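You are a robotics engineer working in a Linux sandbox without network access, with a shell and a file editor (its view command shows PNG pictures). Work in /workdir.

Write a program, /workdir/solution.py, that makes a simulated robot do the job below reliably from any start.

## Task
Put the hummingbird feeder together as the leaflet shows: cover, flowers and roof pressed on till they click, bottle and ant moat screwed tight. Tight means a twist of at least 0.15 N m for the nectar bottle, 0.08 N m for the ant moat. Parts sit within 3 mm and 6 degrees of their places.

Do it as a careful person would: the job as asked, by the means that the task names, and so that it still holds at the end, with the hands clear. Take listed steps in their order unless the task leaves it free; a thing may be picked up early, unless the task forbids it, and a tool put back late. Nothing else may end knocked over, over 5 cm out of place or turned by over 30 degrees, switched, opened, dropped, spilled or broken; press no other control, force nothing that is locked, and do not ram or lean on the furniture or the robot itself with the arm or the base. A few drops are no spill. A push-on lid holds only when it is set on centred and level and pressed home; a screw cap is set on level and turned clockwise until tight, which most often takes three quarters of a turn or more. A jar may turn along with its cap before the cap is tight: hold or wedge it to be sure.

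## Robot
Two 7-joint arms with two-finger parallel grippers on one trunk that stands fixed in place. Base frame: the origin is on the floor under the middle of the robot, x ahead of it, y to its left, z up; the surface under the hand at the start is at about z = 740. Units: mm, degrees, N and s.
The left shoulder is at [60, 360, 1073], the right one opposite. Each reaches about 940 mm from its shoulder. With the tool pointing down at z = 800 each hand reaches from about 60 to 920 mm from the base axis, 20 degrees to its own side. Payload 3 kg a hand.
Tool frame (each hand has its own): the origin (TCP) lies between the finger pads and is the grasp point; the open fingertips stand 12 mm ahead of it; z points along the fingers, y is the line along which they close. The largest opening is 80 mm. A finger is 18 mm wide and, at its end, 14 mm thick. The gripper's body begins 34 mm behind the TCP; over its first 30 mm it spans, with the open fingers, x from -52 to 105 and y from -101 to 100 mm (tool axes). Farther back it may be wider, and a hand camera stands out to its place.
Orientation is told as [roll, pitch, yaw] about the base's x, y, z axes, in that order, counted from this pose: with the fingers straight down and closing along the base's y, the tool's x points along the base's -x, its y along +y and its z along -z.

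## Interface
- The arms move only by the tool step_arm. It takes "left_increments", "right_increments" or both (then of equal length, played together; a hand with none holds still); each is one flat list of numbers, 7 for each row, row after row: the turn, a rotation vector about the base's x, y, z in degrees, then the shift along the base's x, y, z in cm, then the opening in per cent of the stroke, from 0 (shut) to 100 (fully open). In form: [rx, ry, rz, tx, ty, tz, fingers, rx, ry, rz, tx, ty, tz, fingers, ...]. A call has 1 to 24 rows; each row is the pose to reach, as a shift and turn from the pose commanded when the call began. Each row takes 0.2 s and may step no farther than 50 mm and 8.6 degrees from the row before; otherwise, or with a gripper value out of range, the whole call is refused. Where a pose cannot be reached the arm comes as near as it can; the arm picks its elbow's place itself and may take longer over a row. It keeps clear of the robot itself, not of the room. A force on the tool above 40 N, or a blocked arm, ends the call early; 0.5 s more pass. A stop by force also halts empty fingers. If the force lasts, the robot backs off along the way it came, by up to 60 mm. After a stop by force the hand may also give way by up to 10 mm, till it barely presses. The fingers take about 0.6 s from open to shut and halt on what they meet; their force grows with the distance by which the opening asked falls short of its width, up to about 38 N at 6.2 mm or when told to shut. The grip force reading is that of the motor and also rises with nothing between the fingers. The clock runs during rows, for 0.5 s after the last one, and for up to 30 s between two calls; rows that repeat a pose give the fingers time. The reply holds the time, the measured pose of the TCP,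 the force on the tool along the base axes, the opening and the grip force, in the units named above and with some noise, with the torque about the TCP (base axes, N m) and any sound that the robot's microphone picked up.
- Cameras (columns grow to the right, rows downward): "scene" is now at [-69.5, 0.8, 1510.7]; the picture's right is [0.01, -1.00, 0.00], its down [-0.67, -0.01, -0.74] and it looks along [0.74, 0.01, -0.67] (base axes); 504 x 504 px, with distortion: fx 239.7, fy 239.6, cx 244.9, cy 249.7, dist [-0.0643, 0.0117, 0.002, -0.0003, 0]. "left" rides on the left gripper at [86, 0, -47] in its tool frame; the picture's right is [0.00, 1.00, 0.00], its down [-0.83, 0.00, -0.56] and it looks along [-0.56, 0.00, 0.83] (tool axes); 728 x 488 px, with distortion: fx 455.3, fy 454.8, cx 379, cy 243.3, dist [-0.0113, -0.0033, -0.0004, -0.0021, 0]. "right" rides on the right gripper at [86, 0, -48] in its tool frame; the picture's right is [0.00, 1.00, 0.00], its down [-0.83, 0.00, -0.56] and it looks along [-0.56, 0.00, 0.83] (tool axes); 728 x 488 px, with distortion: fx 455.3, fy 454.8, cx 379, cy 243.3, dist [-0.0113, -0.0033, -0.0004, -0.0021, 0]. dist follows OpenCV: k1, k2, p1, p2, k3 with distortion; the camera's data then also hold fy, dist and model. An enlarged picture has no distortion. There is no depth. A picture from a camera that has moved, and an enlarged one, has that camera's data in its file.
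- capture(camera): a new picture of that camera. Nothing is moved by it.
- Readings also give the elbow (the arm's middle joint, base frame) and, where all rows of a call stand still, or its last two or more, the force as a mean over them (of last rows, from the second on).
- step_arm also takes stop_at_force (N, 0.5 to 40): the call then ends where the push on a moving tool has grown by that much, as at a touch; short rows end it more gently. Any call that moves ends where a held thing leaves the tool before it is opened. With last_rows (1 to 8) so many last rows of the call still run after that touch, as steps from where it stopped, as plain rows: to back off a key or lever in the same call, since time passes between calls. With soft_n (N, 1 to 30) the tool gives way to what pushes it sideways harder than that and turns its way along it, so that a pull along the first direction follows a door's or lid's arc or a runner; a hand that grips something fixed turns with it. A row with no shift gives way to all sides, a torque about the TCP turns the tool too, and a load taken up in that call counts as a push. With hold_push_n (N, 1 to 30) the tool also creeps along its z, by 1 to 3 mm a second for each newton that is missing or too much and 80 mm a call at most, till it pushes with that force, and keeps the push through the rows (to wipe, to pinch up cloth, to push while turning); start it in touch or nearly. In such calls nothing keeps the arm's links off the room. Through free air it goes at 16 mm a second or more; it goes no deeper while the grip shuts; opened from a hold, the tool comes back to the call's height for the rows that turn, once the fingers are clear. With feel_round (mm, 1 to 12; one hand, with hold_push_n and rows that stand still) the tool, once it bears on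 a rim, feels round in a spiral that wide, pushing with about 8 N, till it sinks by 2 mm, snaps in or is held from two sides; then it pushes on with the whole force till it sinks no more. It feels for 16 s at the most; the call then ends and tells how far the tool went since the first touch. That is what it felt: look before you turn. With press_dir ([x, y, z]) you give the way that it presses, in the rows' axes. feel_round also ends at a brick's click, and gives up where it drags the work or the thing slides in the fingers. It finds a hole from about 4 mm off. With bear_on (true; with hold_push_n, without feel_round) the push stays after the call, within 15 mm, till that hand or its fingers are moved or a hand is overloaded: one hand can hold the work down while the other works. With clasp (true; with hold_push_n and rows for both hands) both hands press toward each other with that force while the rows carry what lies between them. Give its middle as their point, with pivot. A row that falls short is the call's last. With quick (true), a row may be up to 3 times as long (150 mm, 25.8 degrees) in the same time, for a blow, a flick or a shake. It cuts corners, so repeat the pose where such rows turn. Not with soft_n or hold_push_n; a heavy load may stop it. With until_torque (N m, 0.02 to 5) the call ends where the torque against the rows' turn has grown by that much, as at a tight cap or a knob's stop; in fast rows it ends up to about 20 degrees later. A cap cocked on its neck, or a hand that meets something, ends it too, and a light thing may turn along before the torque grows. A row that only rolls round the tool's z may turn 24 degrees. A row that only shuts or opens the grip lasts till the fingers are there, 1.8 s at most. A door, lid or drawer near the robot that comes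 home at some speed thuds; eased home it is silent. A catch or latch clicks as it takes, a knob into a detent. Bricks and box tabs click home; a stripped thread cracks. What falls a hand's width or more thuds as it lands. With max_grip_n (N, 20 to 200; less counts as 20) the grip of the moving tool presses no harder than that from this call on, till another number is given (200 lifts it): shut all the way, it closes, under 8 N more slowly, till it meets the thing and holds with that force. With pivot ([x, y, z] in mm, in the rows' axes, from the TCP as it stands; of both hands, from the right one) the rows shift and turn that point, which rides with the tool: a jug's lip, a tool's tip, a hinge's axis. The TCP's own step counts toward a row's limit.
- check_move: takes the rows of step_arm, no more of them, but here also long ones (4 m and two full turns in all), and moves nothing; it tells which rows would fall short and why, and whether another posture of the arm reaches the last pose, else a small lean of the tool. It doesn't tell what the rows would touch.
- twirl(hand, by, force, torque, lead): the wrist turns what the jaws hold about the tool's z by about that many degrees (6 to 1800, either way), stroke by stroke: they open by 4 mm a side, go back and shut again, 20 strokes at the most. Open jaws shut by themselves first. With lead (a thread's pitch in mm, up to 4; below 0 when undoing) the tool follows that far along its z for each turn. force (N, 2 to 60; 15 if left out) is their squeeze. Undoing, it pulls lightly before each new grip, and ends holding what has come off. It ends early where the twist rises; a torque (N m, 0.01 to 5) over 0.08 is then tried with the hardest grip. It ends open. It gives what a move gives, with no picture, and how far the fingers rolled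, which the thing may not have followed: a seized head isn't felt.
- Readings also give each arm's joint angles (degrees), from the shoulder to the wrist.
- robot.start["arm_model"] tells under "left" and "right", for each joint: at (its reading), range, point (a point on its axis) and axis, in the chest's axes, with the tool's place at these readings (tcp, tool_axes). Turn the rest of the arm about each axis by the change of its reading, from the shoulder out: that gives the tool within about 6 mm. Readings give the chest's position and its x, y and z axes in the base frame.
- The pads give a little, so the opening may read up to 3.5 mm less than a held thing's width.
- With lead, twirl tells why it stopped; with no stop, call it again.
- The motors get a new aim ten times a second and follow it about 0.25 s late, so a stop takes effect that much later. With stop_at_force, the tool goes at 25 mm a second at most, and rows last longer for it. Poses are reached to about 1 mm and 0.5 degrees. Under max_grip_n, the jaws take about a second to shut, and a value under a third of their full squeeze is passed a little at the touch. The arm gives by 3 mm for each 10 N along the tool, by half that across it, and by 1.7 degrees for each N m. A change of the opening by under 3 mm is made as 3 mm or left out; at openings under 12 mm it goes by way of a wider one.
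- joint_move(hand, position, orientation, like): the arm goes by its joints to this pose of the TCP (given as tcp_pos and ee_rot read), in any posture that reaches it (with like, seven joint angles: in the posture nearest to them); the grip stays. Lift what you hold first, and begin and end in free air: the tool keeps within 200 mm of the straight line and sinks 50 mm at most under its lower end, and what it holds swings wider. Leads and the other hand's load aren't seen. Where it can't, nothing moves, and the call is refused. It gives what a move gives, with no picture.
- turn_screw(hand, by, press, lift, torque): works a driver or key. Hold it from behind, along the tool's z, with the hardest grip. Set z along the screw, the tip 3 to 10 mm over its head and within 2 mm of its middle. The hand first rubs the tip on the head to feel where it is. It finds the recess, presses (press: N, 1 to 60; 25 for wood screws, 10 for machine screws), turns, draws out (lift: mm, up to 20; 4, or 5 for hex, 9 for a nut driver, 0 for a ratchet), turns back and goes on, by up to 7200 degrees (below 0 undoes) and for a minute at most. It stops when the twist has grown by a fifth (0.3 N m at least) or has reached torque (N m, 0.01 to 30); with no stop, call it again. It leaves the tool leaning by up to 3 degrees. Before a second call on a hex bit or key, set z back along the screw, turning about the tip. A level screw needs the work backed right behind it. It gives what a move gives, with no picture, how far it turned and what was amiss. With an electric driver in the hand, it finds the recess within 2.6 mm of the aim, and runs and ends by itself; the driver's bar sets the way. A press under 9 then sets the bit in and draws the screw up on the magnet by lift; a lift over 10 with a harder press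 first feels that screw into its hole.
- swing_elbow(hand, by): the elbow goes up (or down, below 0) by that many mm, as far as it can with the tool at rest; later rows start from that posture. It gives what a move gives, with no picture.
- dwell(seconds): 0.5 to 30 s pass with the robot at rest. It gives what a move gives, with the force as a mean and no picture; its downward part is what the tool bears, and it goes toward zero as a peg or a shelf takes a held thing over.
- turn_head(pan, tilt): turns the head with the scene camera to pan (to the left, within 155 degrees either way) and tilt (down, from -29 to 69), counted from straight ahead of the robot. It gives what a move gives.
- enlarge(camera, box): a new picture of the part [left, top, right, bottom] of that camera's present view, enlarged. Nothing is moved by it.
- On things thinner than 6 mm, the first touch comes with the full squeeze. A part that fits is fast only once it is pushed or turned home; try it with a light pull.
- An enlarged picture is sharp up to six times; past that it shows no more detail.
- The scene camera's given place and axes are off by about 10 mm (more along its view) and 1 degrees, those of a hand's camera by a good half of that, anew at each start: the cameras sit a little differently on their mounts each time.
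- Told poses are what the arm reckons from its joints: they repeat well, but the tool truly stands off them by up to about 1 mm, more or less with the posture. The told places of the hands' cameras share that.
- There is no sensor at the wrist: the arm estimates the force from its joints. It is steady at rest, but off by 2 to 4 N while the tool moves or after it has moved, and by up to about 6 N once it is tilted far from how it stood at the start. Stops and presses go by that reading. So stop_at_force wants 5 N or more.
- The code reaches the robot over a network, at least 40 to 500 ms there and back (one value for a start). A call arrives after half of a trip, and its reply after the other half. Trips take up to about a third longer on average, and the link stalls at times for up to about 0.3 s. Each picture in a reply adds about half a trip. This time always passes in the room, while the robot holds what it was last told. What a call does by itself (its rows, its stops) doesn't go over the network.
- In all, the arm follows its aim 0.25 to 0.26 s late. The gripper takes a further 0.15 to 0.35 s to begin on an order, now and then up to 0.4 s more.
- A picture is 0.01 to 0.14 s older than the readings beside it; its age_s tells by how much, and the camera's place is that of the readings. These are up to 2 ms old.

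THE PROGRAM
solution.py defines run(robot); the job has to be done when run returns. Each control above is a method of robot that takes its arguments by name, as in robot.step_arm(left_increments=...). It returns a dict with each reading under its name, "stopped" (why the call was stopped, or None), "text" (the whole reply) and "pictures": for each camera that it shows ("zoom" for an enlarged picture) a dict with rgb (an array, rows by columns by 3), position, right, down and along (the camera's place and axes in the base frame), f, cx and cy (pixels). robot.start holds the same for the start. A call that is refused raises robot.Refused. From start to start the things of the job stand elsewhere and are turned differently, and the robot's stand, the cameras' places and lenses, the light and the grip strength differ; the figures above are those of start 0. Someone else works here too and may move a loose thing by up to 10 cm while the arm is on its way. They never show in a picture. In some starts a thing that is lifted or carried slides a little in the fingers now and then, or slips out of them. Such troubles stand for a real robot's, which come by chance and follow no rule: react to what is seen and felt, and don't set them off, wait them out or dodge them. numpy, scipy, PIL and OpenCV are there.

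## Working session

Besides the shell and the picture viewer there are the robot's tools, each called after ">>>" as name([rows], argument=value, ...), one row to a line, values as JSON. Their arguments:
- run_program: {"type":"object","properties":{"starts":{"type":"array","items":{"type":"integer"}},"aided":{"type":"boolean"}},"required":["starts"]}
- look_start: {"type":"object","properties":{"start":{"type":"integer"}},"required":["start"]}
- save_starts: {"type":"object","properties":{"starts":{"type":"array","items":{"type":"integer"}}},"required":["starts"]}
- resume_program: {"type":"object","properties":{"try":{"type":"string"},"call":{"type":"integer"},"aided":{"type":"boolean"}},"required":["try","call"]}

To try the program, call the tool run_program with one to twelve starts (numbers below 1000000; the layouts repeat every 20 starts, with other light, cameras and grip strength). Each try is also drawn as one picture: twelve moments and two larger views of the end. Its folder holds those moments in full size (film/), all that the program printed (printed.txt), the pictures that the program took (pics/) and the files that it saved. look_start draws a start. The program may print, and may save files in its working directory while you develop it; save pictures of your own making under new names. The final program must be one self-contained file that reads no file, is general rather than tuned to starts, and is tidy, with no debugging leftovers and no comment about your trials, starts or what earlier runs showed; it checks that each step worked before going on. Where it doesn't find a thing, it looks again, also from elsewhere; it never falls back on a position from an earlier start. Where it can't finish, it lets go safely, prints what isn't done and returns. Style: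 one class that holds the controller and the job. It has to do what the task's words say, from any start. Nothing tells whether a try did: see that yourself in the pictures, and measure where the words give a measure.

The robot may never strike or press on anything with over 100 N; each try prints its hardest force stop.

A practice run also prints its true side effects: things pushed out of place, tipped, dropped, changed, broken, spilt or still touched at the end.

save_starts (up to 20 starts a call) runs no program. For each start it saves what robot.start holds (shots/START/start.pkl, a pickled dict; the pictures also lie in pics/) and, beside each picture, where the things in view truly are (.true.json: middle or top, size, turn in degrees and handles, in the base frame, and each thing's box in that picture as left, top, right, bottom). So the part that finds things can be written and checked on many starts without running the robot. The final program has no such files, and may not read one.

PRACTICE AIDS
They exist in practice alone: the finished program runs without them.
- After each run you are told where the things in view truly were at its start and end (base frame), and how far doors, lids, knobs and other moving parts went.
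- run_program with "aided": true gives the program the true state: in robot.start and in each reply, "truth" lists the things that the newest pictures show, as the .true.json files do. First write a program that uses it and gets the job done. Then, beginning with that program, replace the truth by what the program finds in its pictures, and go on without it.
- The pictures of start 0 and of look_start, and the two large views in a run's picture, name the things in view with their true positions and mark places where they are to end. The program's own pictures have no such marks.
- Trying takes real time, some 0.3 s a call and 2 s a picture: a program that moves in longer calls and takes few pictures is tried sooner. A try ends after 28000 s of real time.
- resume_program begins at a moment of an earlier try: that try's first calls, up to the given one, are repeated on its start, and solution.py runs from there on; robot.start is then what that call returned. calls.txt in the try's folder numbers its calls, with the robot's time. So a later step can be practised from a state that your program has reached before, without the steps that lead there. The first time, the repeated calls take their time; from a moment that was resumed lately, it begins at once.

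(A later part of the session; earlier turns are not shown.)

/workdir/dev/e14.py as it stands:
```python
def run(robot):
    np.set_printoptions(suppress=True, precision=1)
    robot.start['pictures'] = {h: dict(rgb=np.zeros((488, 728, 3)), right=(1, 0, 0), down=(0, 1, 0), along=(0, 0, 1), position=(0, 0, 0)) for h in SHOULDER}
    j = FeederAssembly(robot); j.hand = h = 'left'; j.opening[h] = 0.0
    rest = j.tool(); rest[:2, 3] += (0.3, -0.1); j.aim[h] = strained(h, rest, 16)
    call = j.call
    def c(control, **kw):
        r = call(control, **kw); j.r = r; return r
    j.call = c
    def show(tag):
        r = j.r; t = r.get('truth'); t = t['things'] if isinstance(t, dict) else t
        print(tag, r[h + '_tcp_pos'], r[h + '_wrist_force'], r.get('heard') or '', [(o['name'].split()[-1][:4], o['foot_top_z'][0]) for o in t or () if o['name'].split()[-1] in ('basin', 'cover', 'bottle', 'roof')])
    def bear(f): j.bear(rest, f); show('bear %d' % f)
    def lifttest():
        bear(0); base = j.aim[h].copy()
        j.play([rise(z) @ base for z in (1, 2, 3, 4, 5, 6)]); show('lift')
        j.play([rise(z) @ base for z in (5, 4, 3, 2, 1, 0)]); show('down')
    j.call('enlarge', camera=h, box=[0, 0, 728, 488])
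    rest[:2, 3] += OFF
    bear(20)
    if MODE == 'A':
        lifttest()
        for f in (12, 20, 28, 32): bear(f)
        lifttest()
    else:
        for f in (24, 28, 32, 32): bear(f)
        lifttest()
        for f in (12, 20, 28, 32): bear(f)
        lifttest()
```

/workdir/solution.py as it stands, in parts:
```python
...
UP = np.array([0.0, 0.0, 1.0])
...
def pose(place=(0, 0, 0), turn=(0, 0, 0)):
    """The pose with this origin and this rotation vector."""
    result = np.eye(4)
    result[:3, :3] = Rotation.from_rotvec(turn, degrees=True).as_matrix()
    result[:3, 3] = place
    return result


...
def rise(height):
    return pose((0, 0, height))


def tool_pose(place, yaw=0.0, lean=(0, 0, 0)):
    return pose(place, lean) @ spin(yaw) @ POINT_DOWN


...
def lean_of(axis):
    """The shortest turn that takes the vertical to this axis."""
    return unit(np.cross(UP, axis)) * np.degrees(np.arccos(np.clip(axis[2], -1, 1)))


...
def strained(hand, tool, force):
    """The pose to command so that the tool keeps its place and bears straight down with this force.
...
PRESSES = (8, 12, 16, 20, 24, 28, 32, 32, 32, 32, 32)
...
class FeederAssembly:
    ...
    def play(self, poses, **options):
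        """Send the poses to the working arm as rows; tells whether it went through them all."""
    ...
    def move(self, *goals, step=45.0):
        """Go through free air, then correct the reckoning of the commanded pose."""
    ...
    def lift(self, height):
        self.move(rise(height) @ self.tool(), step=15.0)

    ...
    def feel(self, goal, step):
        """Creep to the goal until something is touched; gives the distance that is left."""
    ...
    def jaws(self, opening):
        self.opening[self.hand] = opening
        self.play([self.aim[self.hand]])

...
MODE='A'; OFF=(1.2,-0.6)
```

```bash
cd /workdir
python3 - <<'E'
s=open('/workdir/dev/e14.py').read()
a=s.index("    rest[:2, 3] += OFF")
s=s[:a]+'''    if MODE == 'P':
        bear(0); j.jaws(35); home = j.aim[h].copy(); j.lift(19); j.jaws(11)
        j.move(pose((*OFF, 0)) @ j.aim[h]); j.feel(rise(-10) @ j.aim[h], 2); show('touch')
        rest[:] = j.aim[h]
        for f in PRESSES[:7]:
            if 'snap' not in j.sounds:
                rest[:2, 3] += DRIFT; bear(f)
        bear(0); j.lift(6); j.jaws(35); j.move(rise(-1.3) @ home, step=5); j.jaws(0); rest[:] = j.aim[h]
        lifttest()
    if MODE == 'R':
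        rest[:2, 3] += OFF
        bear(20); bear(0); base = j.aim[h].copy()
        j.play([rise(z) @ base for z in np.linspace(0, H, 8)[1:]]); show('up')
        j.move(pose((*BACK, 0)) @ j.aim[h])
        j.feel(rise(-H - 2) @ j.aim[h], 2); show('touch'); rest[:] = j.aim[h]
        for f in PRESSES[:8]: bear(f)
        lifttest()
'''
open('/workdir/dev/e14.py','w').write(s)
E
(cat src/[a-e]_*.py dev/e14.py; echo "MODE='P'; OFF=(1.2,-0.6); DRIFT=(0.2,-0.1)") > solution.py
```

```text
(no output)
```

>>> resume_program(try="029_start5", call=369, aided=true)

```text
start 5: the program ran to its end; ended at 812 s after 20 calls; force stops 0; side effects: feeder roof is still touched; picture: runs/032_start5/film.png
truly, at the start (base frame, mm): feeder basin middle [703.0, 182.0, 757.0], turned 5.0 degrees; perch ring middle [629.0, 538.0, 757.0], turned -93.0 degrees; neck washer middle [551.0, 397.0, 754.0], turned -93.0 degrees; feeder cover middle [655.0, -55.0, 762.0], turned -90.0 degrees; feeder flower middle [528.0, -18.0, 759.0], turned -90.0 degrees; feeder flower middle [394.0, -113.0, 752.0], turned -41.0 degrees; feeder flower middle [557.0, -67.0, 756.0], turned 165.0 degrees; feeder flower middle [377.0, -201.0, 752.0], turned -33.0 degrees; feeder flower middle [528.0, -242.0, 759.0], turned 2.0 degrees; nectar bottle middle [670.0, -165.0, 808.0], turned -90.0 degrees; copper roof middle [676.0, 390.0, 769.0], turned -93.0 degrees; ant moat middle [610.0, -235.0, 775.0], turned -90.0 degrees; flower tray middle [610.0, -130.0, 751.0], turned -90.0 degrees; perch tray middle [627.0, 493.0, 748.0], turned -93.0 degrees
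truly, at the end (base frame, mm): feeder basin middle [470.0, 181.0, 757.0], turned -56.0 degrees; perch ring middle [471.0, 181.0, 757.0], turned -57.0 degrees; feeder cover middle [470.0, 181.0, 786.0], turned -25.0 degrees; feeder flower middle [505.0, 200.0, 788.0], turned -18.0 degrees; feeder flower middle [431.0, 185.0, 789.0], turned 53.0 degrees; feeder flower middle [500.0, 154.0, 789.0], turned -95.0 degrees; feeder flower middle [462.0, 220.0, 789.0], turned 7.0 degrees; feeder flower middle [454.0, 144.0, 789.0], turned 46.0 degrees; nectar bottle middle [471.0, 181.0, 851.0], turned -96.0 degrees; copper roof middle [471.0, 181.0, 928.0], turned -125.0 degrees; ant moat middle [610.0, -235.0, 775.0], turned -90.0 degrees; flower tray middle [610.0, -130.0, 751.0], turned -90.0 degrees; perch tray middle [627.0, 493.0, 748.0], turned -93.0 degrees
bear 0 [471.5, 179.8, 940.2] [1.9, 0.2, 3.4]  [('basi', 740.0), ('cove', 768.0), ('bott', 787.0), ('roof', 906.0)]
touch [472.2, 179.0, 952.7] [1.5, 0.8, 2.0]  [('basi', 740.0), ('cove', 768.0), ('bott', 787.0), ('roof', 906.0)]
bear 8 [472.1, 179.3, 952.2] [1.8, -0.4, 6.7]  [('basi', 740.0), ('cove', 768.0), ('bott', 786.0), ('roof', 906.0)]
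bear 12 [472.2, 179.4, 951.9] [0.9, 0.3, 12.9]  [('basi', 740.0), ('cove', 768.0), ('bott', 786.0), ('roof', 905.0)]
bear 16 [472.3, 179.3, 951.8] [0.7, 0.6, 15.5]  [('basi', 740.0), ('cove', 768.0), ('bott', 786.0), ('roof', 905.0)]
bear 20 [473.0, 178.7, 951.5] [-1.1, 0.6, 19.3] snap [('basi', 740.0), ('cove', 768.0), ('bott', 787.0), ('roof', 905.0)]
bear 0 [472.8, 179.1, 951.5] [0.9, 0.4, 3.6]  [('basi', 740.0), ('cove', 768.0), ('bott', 787.0), ('roof', 905.0)]
bear 0 [471.7, 179.9, 937.9] [0.4, -0.3, -0.5]  [('basi', 740.0), ('cove', 768.0), ('bott', 787.0), ('roof', 905.0)]
lift [471.5, 180.6, 942.3] [1.3, -0.1, -4.6]  [('basi', 744.0), ('cove', 772.0), ('bott', 791.0), ('roof', 909.0)]
down [471.5, 180.4, 937.9] [0.7, -0.3, -0.8]  [('basi', 740.0), ('cove', 768.0), ('bott', 787.0), ('roof', 905.0)]
```

```bash
cd /workdir; (cat src/[a-e]_*.py dev/e14.py; echo "MODE='R'; OFF=(1.2,-0.6); H=16; BACK=(-1.0,0.5)") > solution.py
```

```text
(no output)
```

>>> resume_program(try="029_start5", call=369, aided=true)

```text
start 5: the program ran to its end; ended at 808 s after 17 calls; force stops 0; side effects: feeder roof is still touched; picture: runs/033_start5/film.png
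truly, at the start (base frame, mm): feeder basin middle [703.0, 182.0, 757.0], turned 5.0 degrees; perch ring middle [629.0, 538.0, 757.0], turned -93.0 degrees; neck washer middle [551.0, 397.0, 754.0], turned -93.0 degrees; feeder cover middle [655.0, -55.0, 762.0], turned -90.0 degrees; feeder flower middle [528.0, -18.0, 759.0], turned -90.0 degrees; feeder flower middle [394.0, -113.0, 752.0], turned -41.0 degrees; feeder flower middle [557.0, -67.0, 756.0], turned 165.0 degrees; feeder flower middle [377.0, -201.0, 752.0], turned -33.0 degrees; feeder flower middle [528.0, -242.0, 759.0], turned 2.0 degrees; nectar bottle middle [670.0, -165.0, 808.0], turned -90.0 degrees; copper roof middle [676.0, 390.0, 769.0], turned -93.0 degrees; ant moat middle [610.0, -235.0, 775.0], turned -90.0 degrees; flower tray middle [610.0, -130.0, 751.0], turned -90.0 degrees; perch tray middle [627.0, 493.0, 748.0], turned -93.0 degrees
truly, at the end (base frame, mm): feeder basin middle [470.0, 180.0, 757.0], turned -56.0 degrees; perch ring middle [471.0, 181.0, 756.0], turned -57.0 degrees; feeder cover middle [470.0, 180.0, 787.0], turned -25.0 degrees; feeder flower middle [505.0, 200.0, 790.0], turned -19.0 degrees; feeder flower middle [431.0, 185.0, 790.0], turned 52.0 degrees; feeder flower middle [500.0, 153.0, 790.0], turned -95.0 degrees; feeder flower middle [463.0, 220.0, 790.0], turned 7.0 degrees; feeder flower middle [454.0, 144.0, 790.0], turned 46.0 degrees; nectar bottle middle [471.0, 180.0, 852.0], turned -96.0 degrees; copper roof middle [471.0, 180.0, 929.0], turned -126.0 degrees; ant moat middle [610.0, -235.0, 775.0], turned -90.0 degrees; flower tray middle [610.0, -130.0, 751.0], turned -90.0 degrees; perch tray middle [627.0, 493.0, 748.0], turned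 -93.0 degrees
bear 20 [471.5, 179.5, 938.8] [0.8, 2.7, 16.1] snap, pop [('basi', 740.0), ('cove', 768.0), ('bott', 787.0), ('roof', 905.0)]
bear 0 [471.8, 179.7, 939.0] [1.1, 0.2, 0.3]  [('basi', 740.0), ('cove', 768.0), ('bott', 787.0), ('roof', 905.0)]
up [472.4, 179.6, 954.7] [1.4, 0.5, -3.2]  [('basi', 740.0), ('cove', 784.0), ('bott', 802.0), ('roof', 920.0)]
touch [471.7, 179.5, 940.3] [0.9, 1.2, -3.4]  [('basi', 740.0), ('cove', 769.0), ('bott', 788.0), ('roof', 906.0)]
bear 8 [471.7, 179.8, 940.0] [0.9, 1.0, 4.7]  [('basi', 740.0), ('cove', 769.0), ('bott', 788.0), ('roof', 906.0)]
bear 12 [471.8, 179.7, 940.0] [0.9, 1.0, 8.7]  [('basi', 740.0), ('cove', 769.0), ('bott', 788.0), ('roof', 906.0)]
bear 16 [471.5, 179.6, 939.9] [2.0, 1.2, 11.0]  [('basi', 740.0), ('cove', 769.0), ('bott', 788.0), ('roof', 906.0)]
bear 20 [471.7, 178.9, 939.6] [1.6, 1.8, 15.1]  [('basi', 740.0), ('cove', 769.0), ('bott', 788.0), ('roof', 906.0)]
bear 24 [471.0, 179.3, 938.8] [0.2, 1.3, 17.4]  [('basi', 740.0), ('cove', 768.0), ('bott', 787.0), ('roof', 905.0)]
bear 28 [471.1, 179.3, 938.8] [0.0, 1.2, 21.6]  [('basi', 740.0), ('cove', 768.0), ('bott', 787.0), ('roof', 905.0)]
bear 32 [471.3, 179.3, 938.8] [-1.7, 2.0, 26.1]  [('basi', 740.0), ('cove', 768.0), ('bott', 787.0), ('roof', 905.0)]
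bear 32 [471.4, 179.2, 938.8] [-1.7, 1.6, 26.5]  [('basi', 740.0), ('cove', 768.0), ('bott', 787.0), ('roof', 905.0)]
bear 0 [470.8, 179.6, 939.0] [1.4, 0.9, -4.1]  [('basi', 740.0), ('cove', 768.0), ('bott', 787.0), ('roof', 905.0)]
lift [471.2, 179.7, 944.3] [1.1, 0.3, -4.2]  [('basi', 740.0), ('cove', 773.0), ('bott', 792.0), ('roof', 910.0)]
down [471.2, 179.9, 940.0] [0.4, 0.9, 1.3]  [('basi', 740.0), ('cove', 769.0), ('bott', 788.0), ('roof', 906.0)]
```

```bash
cd /workdir; (cat src/[a-e]_*.py dev/e14.py; echo "MODE='R'; OFF=(1.2,-0.6); H=70; BACK=(-1.0,0.5)") > solution.py; sed -i 's/j.feel(rise(-H - 2) @ j.aim\[h\], 2)/j.move(rise(-H + 12) @ j.aim[h]); j.feel(rise(-14) @ j.aim[h], 2)/' solution.py; grep -c "H + 12" solution.py
```

```text
1
```

>>> resume_program(try="029_start5", call=369, aided=true)

```text
start 5: the program ran to its end; ended at 809 s after 18 calls; force stops 0; side effects: feeder roof is still touched; picture: runs/034_start5/film.png
truly, at the start (base frame, mm): feeder basin middle [703.0, 182.0, 757.0], turned 5.0 degrees; perch ring middle [629.0, 538.0, 757.0], turned -93.0 degrees; neck washer middle [551.0, 397.0, 754.0], turned -93.0 degrees; feeder cover middle [655.0, -55.0, 762.0], turned -90.0 degrees; feeder flower middle [528.0, -18.0, 759.0], turned -90.0 degrees; feeder flower middle [394.0, -113.0, 752.0], turned -41.0 degrees; feeder flower middle [557.0, -67.0, 756.0], turned 165.0 degrees; feeder flower middle [377.0, -201.0, 752.0], turned -33.0 degrees; feeder flower middle [528.0, -242.0, 759.0], turned 2.0 degrees; nectar bottle middle [670.0, -165.0, 808.0], turned -90.0 degrees; copper roof middle [676.0, 390.0, 769.0], turned -93.0 degrees; ant moat middle [610.0, -235.0, 775.0], turned -90.0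 degrees; flower tray middle [610.0, -130.0, 751.0], turned -90.0 degrees; perch tray middle [627.0, 493.0, 748.0], turned -93.0 degrees
truly, at the end (base frame, mm): feeder basin middle [470.0, 180.0, 757.0], turned -56.0 degrees; perch ring middle [471.0, 181.0, 756.0], turned -57.0 degrees; feeder cover middle [470.0, 180.0, 787.0], turned -25.0 degrees; feeder flower middle [505.0, 200.0, 790.0], turned -19.0 degrees; feeder flower middle [431.0, 185.0, 790.0], turned 52.0 degrees; feeder flower middle [500.0, 153.0, 790.0], turned -95.0 degrees; feeder flower middle [463.0, 220.0, 790.0], turned 7.0 degrees; feeder flower middle [453.0, 144.0, 790.0], turned 46.0 degrees; nectar bottle middle [470.0, 180.0, 852.0], turned -96.0 degrees; copper roof middle [471.0, 180.0, 929.0], turned -126.0 degrees; ant moat middle [610.0, -235.0, 775.0], turned -90.0 degrees; flower tray middle [610.0, -130.0, 751.0], turned -90.0 degrees; perch tray middle [627.0, 493.0, 748.0], turned -93.0 degrees
bear 20 [471.5, 179.5, 938.8] [0.7, 1.4, 15.1] snap, pop [('basi', 740.0), ('cove', 768.0), ('bott', 787.0), ('roof', 905.0)]
bear 0 [471.8, 179.7, 939.0] [1.1, 0.3, 0.4]  [('basi', 740.0), ('cove', 768.0), ('bott', 787.0), ('roof', 905.0)]
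up [471.8, 179.3, 1008.9] [1.3, 1.0, -3.4]  [('basi', 740.0), ('cove', 838.0), ('bott', 857.0), ('roof', 975.0)]
touch [471.6, 179.8, 940.1] [1.7, 1.0, -2.9]  [('basi', 740.0), ('cove', 769.0), ('bott', 788.0), ('roof', 906.0)]
bear 8 [471.5, 180.0, 939.8] [1.1, 0.5, 4.7]  [('basi', 740.0), ('cove', 769.0), ('bott', 788.0), ('roof', 906.0)]
bear 12 [471.5, 179.8, 939.8] [0.9, 1.5, 8.6]  [('basi', 740.0), ('cove', 769.0), ('bott', 788.0), ('roof', 906.0)]
bear 16 [471.6, 179.8, 939.7] [0.7, 1.4, 11.0]  [('basi', 740.0), ('cove', 769.0), ('bott', 788.0), ('roof', 906.0)]
bear 20 [471.4, 179.6, 939.7] [1.1, 2.0, 14.9]  [('basi', 740.0), ('cove', 769.0), ('bott', 788.0), ('roof', 906.0)]
bear 24 [471.4, 179.1, 939.6] [1.1, 2.0, 17.0]  [('basi', 740.0), ('cove', 769.0), ('bott', 787.0), ('roof', 906.0)]
bear 28 [471.0, 179.3, 938.7] [-0.5, 1.5, 19.6]  [('basi', 740.0), ('cove', 768.0), ('bott', 787.0), ('roof', 905.0)]
bear 32 [471.1, 179.2, 938.7] [-2.2, 1.8, 27.0]  [('basi', 740.0), ('cove', 768.0), ('bott', 787.0), ('roof', 905.0)]
bear 32 [471.2, 179.2, 938.6] [-1.6, 1.5, 26.6]  [('basi', 740.0), ('cove', 768.0), ('bott', 787.0), ('roof', 905.0)]
bear 0 [471.1, 179.5, 938.8] [0.9, 0.7, -3.0]  [('basi', 740.0), ('cove', 768.0), ('bott', 787.0), ('roof', 905.0)]
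lift [471.1, 179.7, 944.3] [0.6, 1.1, -2.9]  [('basi', 740.0), ('cove', 773.0), ('bott', 792.0), ('roof', 910.0)]
down [471.3, 179.6, 939.9] [0.2, 0.8, 0.1]  [('basi', 740.0), ('cove', 769.0), ('bott', 788.0), ('roof', 906.0)]
```

```bash
cd /workdir && cat >> dev/e14.py <<'E'
    if MODE == 'D':
        rest[:2, 3] += OFF
        bear(20); bear(0); home = j.aim[h].copy(); j.jaws(35); j.lift(70); j.jaws(0)
        out = np.array([np.cos(np.radians(65)), np.sin(np.radians(65)), 0]); axis = out * np.sin(np.radians(35)) + UP * np.cos(np.radians(35))
        tip = np.array([470.5, 180, 782]) + 44 * out
        tool = tool_pose(tip + 12.4 * axis + 5.2 * UP, -115, lean_of(axis))
        j.move(pose(70 * out + 200 * UP) @ tool, pose(70 * out + 40 * UP) @ tool, rise(12) @ tool); show('above')
        j.feel(rise(-6) @ tool, 2); show('touch'); rest[:] = j.aim[h]
        for f in PRESSES[:8]: bear(f)
        bear(0); j.opening[h] = 0; j.move(rise(12) @ tool, pose(70 * out + 40 * UP) @ tool, pose(70 * out + 200 * UP) @ tool)
        j.jaws(44); j.move(rise(70) @ home); j.move(pose((-1, .5, 0)) @ home, step=10); j.jaws(0); rest[:] = j.aim[h]
        lifttest()
E
(cat src/[a-e]_*.py dev/e14.py; echo "MODE='D'; OFF=(1.2,-0.6)") > solution.py
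```

```text
(no output)
```

>>> resume_program(try="029_start5", call=369, aided=true)

```text
start 5: the program ran to its end; ended at 830 s after 27 calls; force stops 0; side effects: feeder roof is still touched; picture: runs/035_start5/film.png
truly, at the start (base frame, mm): feeder basin middle [703.0, 182.0, 757.0], turned 5.0 degrees; perch ring middle [629.0, 538.0, 757.0], turned -93.0 degrees; neck washer middle [551.0, 397.0, 754.0], turned -93.0 degrees; feeder cover middle [655.0, -55.0, 762.0], turned -90.0 degrees; feeder flower middle [528.0, -18.0, 759.0], turned -90.0 degrees; feeder flower middle [394.0, -113.0, 752.0], turned -41.0 degrees; feeder flower middle [557.0, -67.0, 756.0], turned 165.0 degrees; feeder flower middle [377.0, -201.0, 752.0], turned -33.0 degrees; feeder flower middle [528.0, -242.0, 759.0], turned 2.0 degrees; nectar bottle middle [670.0, -165.0, 808.0], turned -90.0 degrees; copper roof middle [676.0, 390.0, 769.0], turned -93.0 degrees; ant moat middle [610.0, -235.0, 775.0], turned -90.0 degrees; flower tray middle [610.0, -130.0, 751.0], turned -90.0 degrees; perch tray middle [627.0, 493.0, 748.0], turned -93.0 degrees
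truly, at the end (base frame, mm): feeder basin middle [470.0, 180.0, 757.0], turned -56.0 degrees; perch ring middle [471.0, 181.0, 756.0], turned -57.0 degrees; feeder cover middle [471.0, 180.0, 787.0], turned -24.0 degrees; feeder flower middle [505.0, 200.0, 790.0], turned -18.0 degrees; feeder flower middle [431.0, 185.0, 790.0], turned 53.0 degrees; feeder flower middle [500.0, 154.0, 790.0], turned -94.0 degrees; feeder flower middle [462.0, 220.0, 790.0], turned 8.0 degrees; feeder flower middle [454.0, 144.0, 790.0], turned 47.0 degrees; nectar bottle middle [471.0, 180.0, 852.0], turned -96.0 degrees; copper roof middle [471.0, 180.0, 929.0], turned -125.0 degrees; ant moat middle [610.0, -235.0, 775.0], turned -90.0 degrees; flower tray middle [610.0, -130.0, 751.0], turned -90.0 degrees; perch tray middle [627.0, 493.0, 748.0], turned -93.0 degrees
bear 20 [471.5, 179.5, 938.8] [0.7, 1.4, 15.1] snap, pop [('basi', 740.0), ('cove', 768.0), ('bott', 787.0), ('roof', 905.0)]
bear 0 [471.8, 179.7, 939.0] [1.1, 0.3, 0.4]  [('basi', 740.0), ('cove', 768.0), ('bott', 787.0), ('roof', 905.0)]
above [491.7, 226.6, 809.7] [1.4, 1.0, 1.7]  [('basi', 740.0), ('cove', 768.0), ('bott', 787.0), ('roof', 905.0)]
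touch [492.3, 226.7, 805.0] [1.7, 0.9, 2.1]  [('basi', 740.0), ('cove', 768.0), ('bott', 787.0), ('roof', 905.0)]
bear 8 [492.1, 226.7, 804.6] [1.8, 1.1, 9.4]  [('basi', 740.0), ('cove', 768.0), ('bott', 787.0), ('roof', 905.0)]
bear 12 [492.2, 226.7, 804.3] [0.7, 1.2, 14.3]  [('basi', 740.0), ('cove', 768.0), ('bott', 787.0), ('roof', 905.0)]
bear 16 [492.4, 226.7, 804.1] [1.3, 1.1, 20.7]  [('basi', 740.0), ('cove', 768.0), ('bott', 787.0), ('roof', 905.0)]
bear 20 [492.4, 226.8, 804.0] [0.9, -0.5, 25.6]  [('basi', 740.0), ('cove', 768.0), ('bott', 787.0), ('roof', 905.0)]
bear 24 [492.5, 226.8, 803.9] [-0.2, -0.5, 28.5]  [('basi', 740.0), ('cove', 768.0), ('bott', 787.0), ('roof', 905.0)]
bear 28 [492.5, 226.9, 803.7] [0.6, -0.3, 33.6]  [('basi', 740.0), ('cove', 768.0), ('bott', 787.0), ('roof', 905.0)]
bear 32 [492.7, 226.9, 803.6] [-1.1, -0.3, 39.1]  [('basi', 740.0), ('cove', 768.0), ('bott', 787.0), ('roof', 905.0)]
bear 32 [492.7, 226.9, 803.6] [-0.9, -0.2, 39.2]  [('basi', 740.0), ('cove', 768.0), ('bott', 787.0), ('roof', 905.0)]
bear 0 [492.3, 226.9, 804.8] [2.6, 1.9, 4.1]  [('basi', 740.0), ('cove', 768.0), ('bott', 787.0), ('roof', 905.0)]
bear 0 [471.8, 179.2, 938.6] [0.2, -0.2, -0.1]  [('basi', 740.0), ('cove', 768.0), ('bott', 787.0), ('roof', 905.0)]
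lift [471.6, 179.6, 943.4] [1.7, 0.2, -3.4]  [('basi', 740.0), ('cove', 773.0), ('bott', 791.0), ('roof', 910.0)]
down [471.9, 179.3, 939.5] [1.2, 0.3, 2.2]  [('basi', 740.0), ('cove', 769.0), ('bott', 788.0), ('roof', 906.0)]
```

```bash
cd /workdir && (cat src/[a-e]_*.py dev/e14.py; echo "MODE='D'; OFF=(1.2,-0.6)") | sed 's/782\]) + 44 \* out/776]) + 56 * out/' > solution.py; grep -c "56 \* out" solution.py
```

```text
1
```

>>> resume_program(try="029_start5", call=369, aided=true)

```text
start 5: the program ran to its end; ended at 831 s after 27 calls; force stops 0; side effects: feeder roof is still touched; picture: runs/036_start5/film.png
truly, at the start (base frame, mm): feeder basin middle [703.0, 182.0, 757.0], turned 5.0 degrees; perch ring middle [629.0, 538.0, 757.0], turned -93.0 degrees; neck washer middle [551.0, 397.0, 754.0], turned -93.0 degrees; feeder cover middle [655.0, -55.0, 762.0], turned -90.0 degrees; feeder flower middle [528.0, -18.0, 759.0], turned -90.0 degrees; feeder flower middle [394.0, -113.0, 752.0], turned -41.0 degrees; feeder flower middle [557.0, -67.0, 756.0], turned 165.0 degrees; feeder flower middle [377.0, -201.0, 752.0], turned -33.0 degrees; feeder flower middle [528.0, -242.0, 759.0], turned 2.0 degrees; nectar bottle middle [670.0, -165.0, 808.0], turned -90.0 degrees; copper roof middle [676.0, 390.0, 769.0], turned -93.0 degrees; ant moat middle [610.0, -235.0, 775.0], turned -90.0 degrees; flower tray middle [610.0, -130.0, 751.0], turned -90.0 degrees; perch tray middle [627.0, 493.0, 748.0], turned -93.0 degrees
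truly, at the end (base frame, mm): feeder basin middle [471.0, 179.0, 757.0], turned -57.0 degrees; perch ring middle [471.0, 180.0, 756.0], turned -58.0 degrees; feeder cover middle [471.0, 179.0, 787.0], turned -25.0 degrees; feeder flower middle [506.0, 198.0, 789.0], turned -19.0 degrees; feeder flower middle [431.0, 184.0, 790.0], turned 52.0 degrees; feeder flower middle [500.0, 152.0, 789.0], turned -95.0 degrees; feeder flower middle [464.0, 218.0, 790.0], turned 6.0 degrees; feeder flower middle [454.0, 143.0, 790.0], turned 46.0 degrees; nectar bottle middle [471.0, 179.0, 852.0], turned -96.0 degrees; copper roof middle [471.0, 179.0, 929.0], turned -126.0 degrees; ant moat middle [610.0, -235.0, 775.0], turned -90.0 degrees; flower tray middle [610.0, -130.0, 751.0], turned -90.0 degrees; perch tray middle [627.0, 493.0, 748.0], turned -93.0 degrees
bear 20 [471.5, 179.5, 938.8] [0.7, 1.4, 15.1] snap, pop [('basi', 740.0), ('cove', 768.0), ('bott', 787.0), ('roof', 905.0)]
bear 0 [471.8, 179.7, 939.0] [1.1, 0.3, 0.4]  [('basi', 740.0), ('cove', 768.0), ('bott', 787.0), ('roof', 905.0)]
above [496.3, 236.9, 803.6] [1.4, 0.8, 1.8]  [('basi', 740.0), ('cove', 768.0), ('bott', 787.0), ('roof', 905.0)]
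touch [497.8, 237.4, 790.3] [1.6, 0.4, 2.0]  [('basi', 740.0), ('cove', 768.0), ('bott', 787.0), ('roof', 905.0)]
bear 8 [497.8, 237.4, 790.1] [2.2, 0.7, 8.9]  [('basi', 740.0), ('cove', 768.0), ('bott', 786.0), ('roof', 904.0)]
bear 12 [498.0, 237.7, 789.6] [2.6, 1.7, 13.9]  [('basi', 740.0), ('cove', 768.0), ('bott', 786.0), ('roof', 904.0)]
bear 16 [498.0, 237.7, 789.5] [0.6, 1.8, 19.9]  [('basi', 740.0), ('cove', 768.0), ('bott', 786.0), ('roof', 904.0)]
bear 20 [498.2, 237.8, 789.4] [-1.0, 2.1, 25.4]  [('basi', 740.0), ('cove', 768.0), ('bott', 786.0), ('roof', 904.0)]
bear 24 [498.3, 237.9, 789.2] [1.5, 0.5, 27.3]  [('basi', 740.0), ('cove', 768.0), ('bott', 786.0), ('roof', 904.0)]
bear 28 [498.4, 238.3, 788.9] [-0.1, 0.7, 32.6]  [('basi', 740.0), ('cove', 768.0), ('bott', 786.0), ('roof', 904.0)]
bear 32 [498.6, 238.4, 788.6] [-1.1, 2.2, 38.3]  [('basi', 740.0), ('cove', 768.0), ('bott', 786.0), ('roof', 904.0)]
bear 32 [498.7, 238.4, 788.6] [-0.9, 2.1, 38.4]  [('basi', 740.0), ('cove', 768.0), ('bott', 786.0), ('roof', 904.0)]
bear 0 [498.0, 237.2, 789.1] [1.4, 1.1, 4.8]  [('basi', 740.0), ('cove', 768.0), ('bott', 787.0), ('roof', 905.0)]
bear 0 [471.5, 179.5, 938.8] [0.0, -0.1, -0.5]  [('basi', 740.0), ('cove', 768.0), ('bott', 787.0), ('roof', 905.0)]
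lift [471.2, 179.8, 943.7] [0.0, 0.5, -4.0]  [('basi', 740.0), ('cove', 773.0), ('bott', 791.0), ('roof', 910.0)]
down [471.6, 179.7, 939.9] [-0.8, 0.8, 2.2]  [('basi', 740.0), ('cove', 769.0), ('bott', 788.0), ('roof', 906.0)]
```

```bash
cd /workdir; cat >> dev/e14.py <<'E'
    if MODE == 'L':
        bear(20); bear(0); j.jaws(35); j.jaws(0); j.sounds = ''
        for f in (6, 10, 13, 16, 20, 24, 28):
            j.aim[h] = j.tool(); rest[:] = j.aim[h]; j.bear(rest, f)
            for d in ((3, 0), (0, 3), (-3, 0), (0, -3), (0, 0)):
                j.play([strained(h, pose((*d, 0)) @ rest, f)] * 2)
                if 'pop' in j.sounds or d in ((3, 0), (-3, 0)): show('f%d %s M%s' % (f, d, j.r[h + '_moment']))
                if 'pop' in j.sounds: return
            j.bear(rest, 0); j.jaws(35); j.jaws(0)
E
(cat src/[a-e]_*.py dev/e14.py; echo "MODE='L'") > solution.py
```

```text
(no output)
```

>>> resume_program(try="029_start5", call=369, aided=true)

```text
start 5: the program ran to its end; ended at 817 s after 28 calls; force stops 0; side effects: feeder roof is still touched; picture: runs/037_start5/film.png
truly, at the start (base frame, mm): feeder basin middle [703.0, 182.0, 757.0], turned 5.0 degrees; perch ring middle [629.0, 538.0, 757.0], turned -93.0 degrees; neck washer middle [551.0, 397.0, 754.0], turned -93.0 degrees; feeder cover middle [655.0, -55.0, 762.0], turned -90.0 degrees; feeder flower middle [528.0, -18.0, 759.0], turned -90.0 degrees; feeder flower middle [394.0, -113.0, 752.0], turned -41.0 degrees; feeder flower middle [557.0, -67.0, 756.0], turned 165.0 degrees; feeder flower middle [377.0, -201.0, 752.0], turned -33.0 degrees; feeder flower middle [528.0, -242.0, 759.0], turned 2.0 degrees; nectar bottle middle [670.0, -165.0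, 808.0], turned -90.0 degrees; copper roof middle [676.0, 390.0, 769.0], turned -93.0 degrees; ant moat middle [610.0, -235.0, 775.0], turned -90.0 degrees; flower tray middle [610.0, -130.0, 751.0], turned -90.0 degrees; perch tray middle [627.0, 493.0, 748.0], turned -93.0 degrees
truly, at the end (base frame, mm): feeder basin middle [470.0, 178.0, 757.0], turned -57.0 degrees; perch ring middle [471.0, 179.0, 756.0], turned -57.0 degrees; feeder cover middle [470.0, 178.0, 786.0], turned -25.0 degrees; feeder flower middle [505.0, 198.0, 788.0], turned -19.0 degrees; feeder flower middle [430.0, 183.0, 788.0], turned 52.0 degrees; feeder flower middle [499.0, 151.0, 788.0], turned -95.0 degrees; feeder flower middle [462.0, 217.0, 788.0], turned 7.0 degrees; feeder flower middle [453.0, 142.0, 788.0], turned 46.0 degrees; nectar bottle middle [470.0, 178.0, 851.0], turned -96.0 degrees; copper roof middle [470.0, 178.0, 928.0], turned -126.0 degrees; ant moat middle [610.0, -235.0, 775.0], turned -90.0 degrees; flower tray middle [610.0, -130.0, 751.0], turned -90.0 degrees; perch tray middle [627.0, 493.0, 748.0], turned -93.0 degrees
bear 20 [470.6, 180.2, 938.7] [2.0, 1.5, 16.1] snap [('basi', 740.0), ('cove', 768.0), ('bott', 787.0), ('roof', 905.0)]
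bear 0 [470.8, 180.2, 938.7] [2.5, 0.4, 0.4]  [('basi', 740.0), ('cove', 768.0), ('bott', 787.0), ('roof', 905.0)]
f6 (3, 0) M[-0.07, 0.22, -0.05] [473.3, 180.0, 939.0] [-0.4, 0.6, 6.9]  [('basi', 740.0), ('cove', 768.0), ('bott', 787.0), ('roof', 905.0)]
f6 (-3, 0) M[-0.15, 0.09, -0.03] [468.2, 180.7, 938.8] [3.7, 2.4, 4.4]  [('basi', 740.0), ('cove', 768.0), ('bott', 787.0), ('roof', 905.0)]
f10 (3, 0) M[-0.13, 0.1, -0.04] [473.0, 179.7, 938.7] [-0.7, 0.0, 8.8]  [('basi', 740.0), ('cove', 768.0), ('bott', 787.0), ('roof', 905.0)]
f10 (-3, 0) M[0.05, 0.11, -0.09] [468.9, 180.5, 938.6] [2.6, 2.4, 7.8]  [('basi', 740.0), ('cove', 768.0), ('bott', 787.0), ('roof', 905.0)]
f13 (3, 0) M[0.11, 0.21, 0.21] [472.6, 179.5, 938.8] [-3.2, -0.6, 12.6]  [('basi', 740.0), ('cove', 768.0), ('bott', 787.0), ('roof', 905.0)]
f13 (-3, 0) M[-0.07, 0.18, 0.06] [469.1, 180.3, 938.7] [4.8, 1.8, 8.6]  [('basi', 740.0), ('cove', 768.0), ('bott', 787.0), ('roof', 905.0)]
f13 (0, -3) M[-0.1, 0.26, 0.06] [471.0, 177.4, 938.6] [-0.5, 2.8, 12.3] pop [('basi', 740.0), ('cove', 768.0), ('bott', 787.0), ('roof', 905.0)]
```

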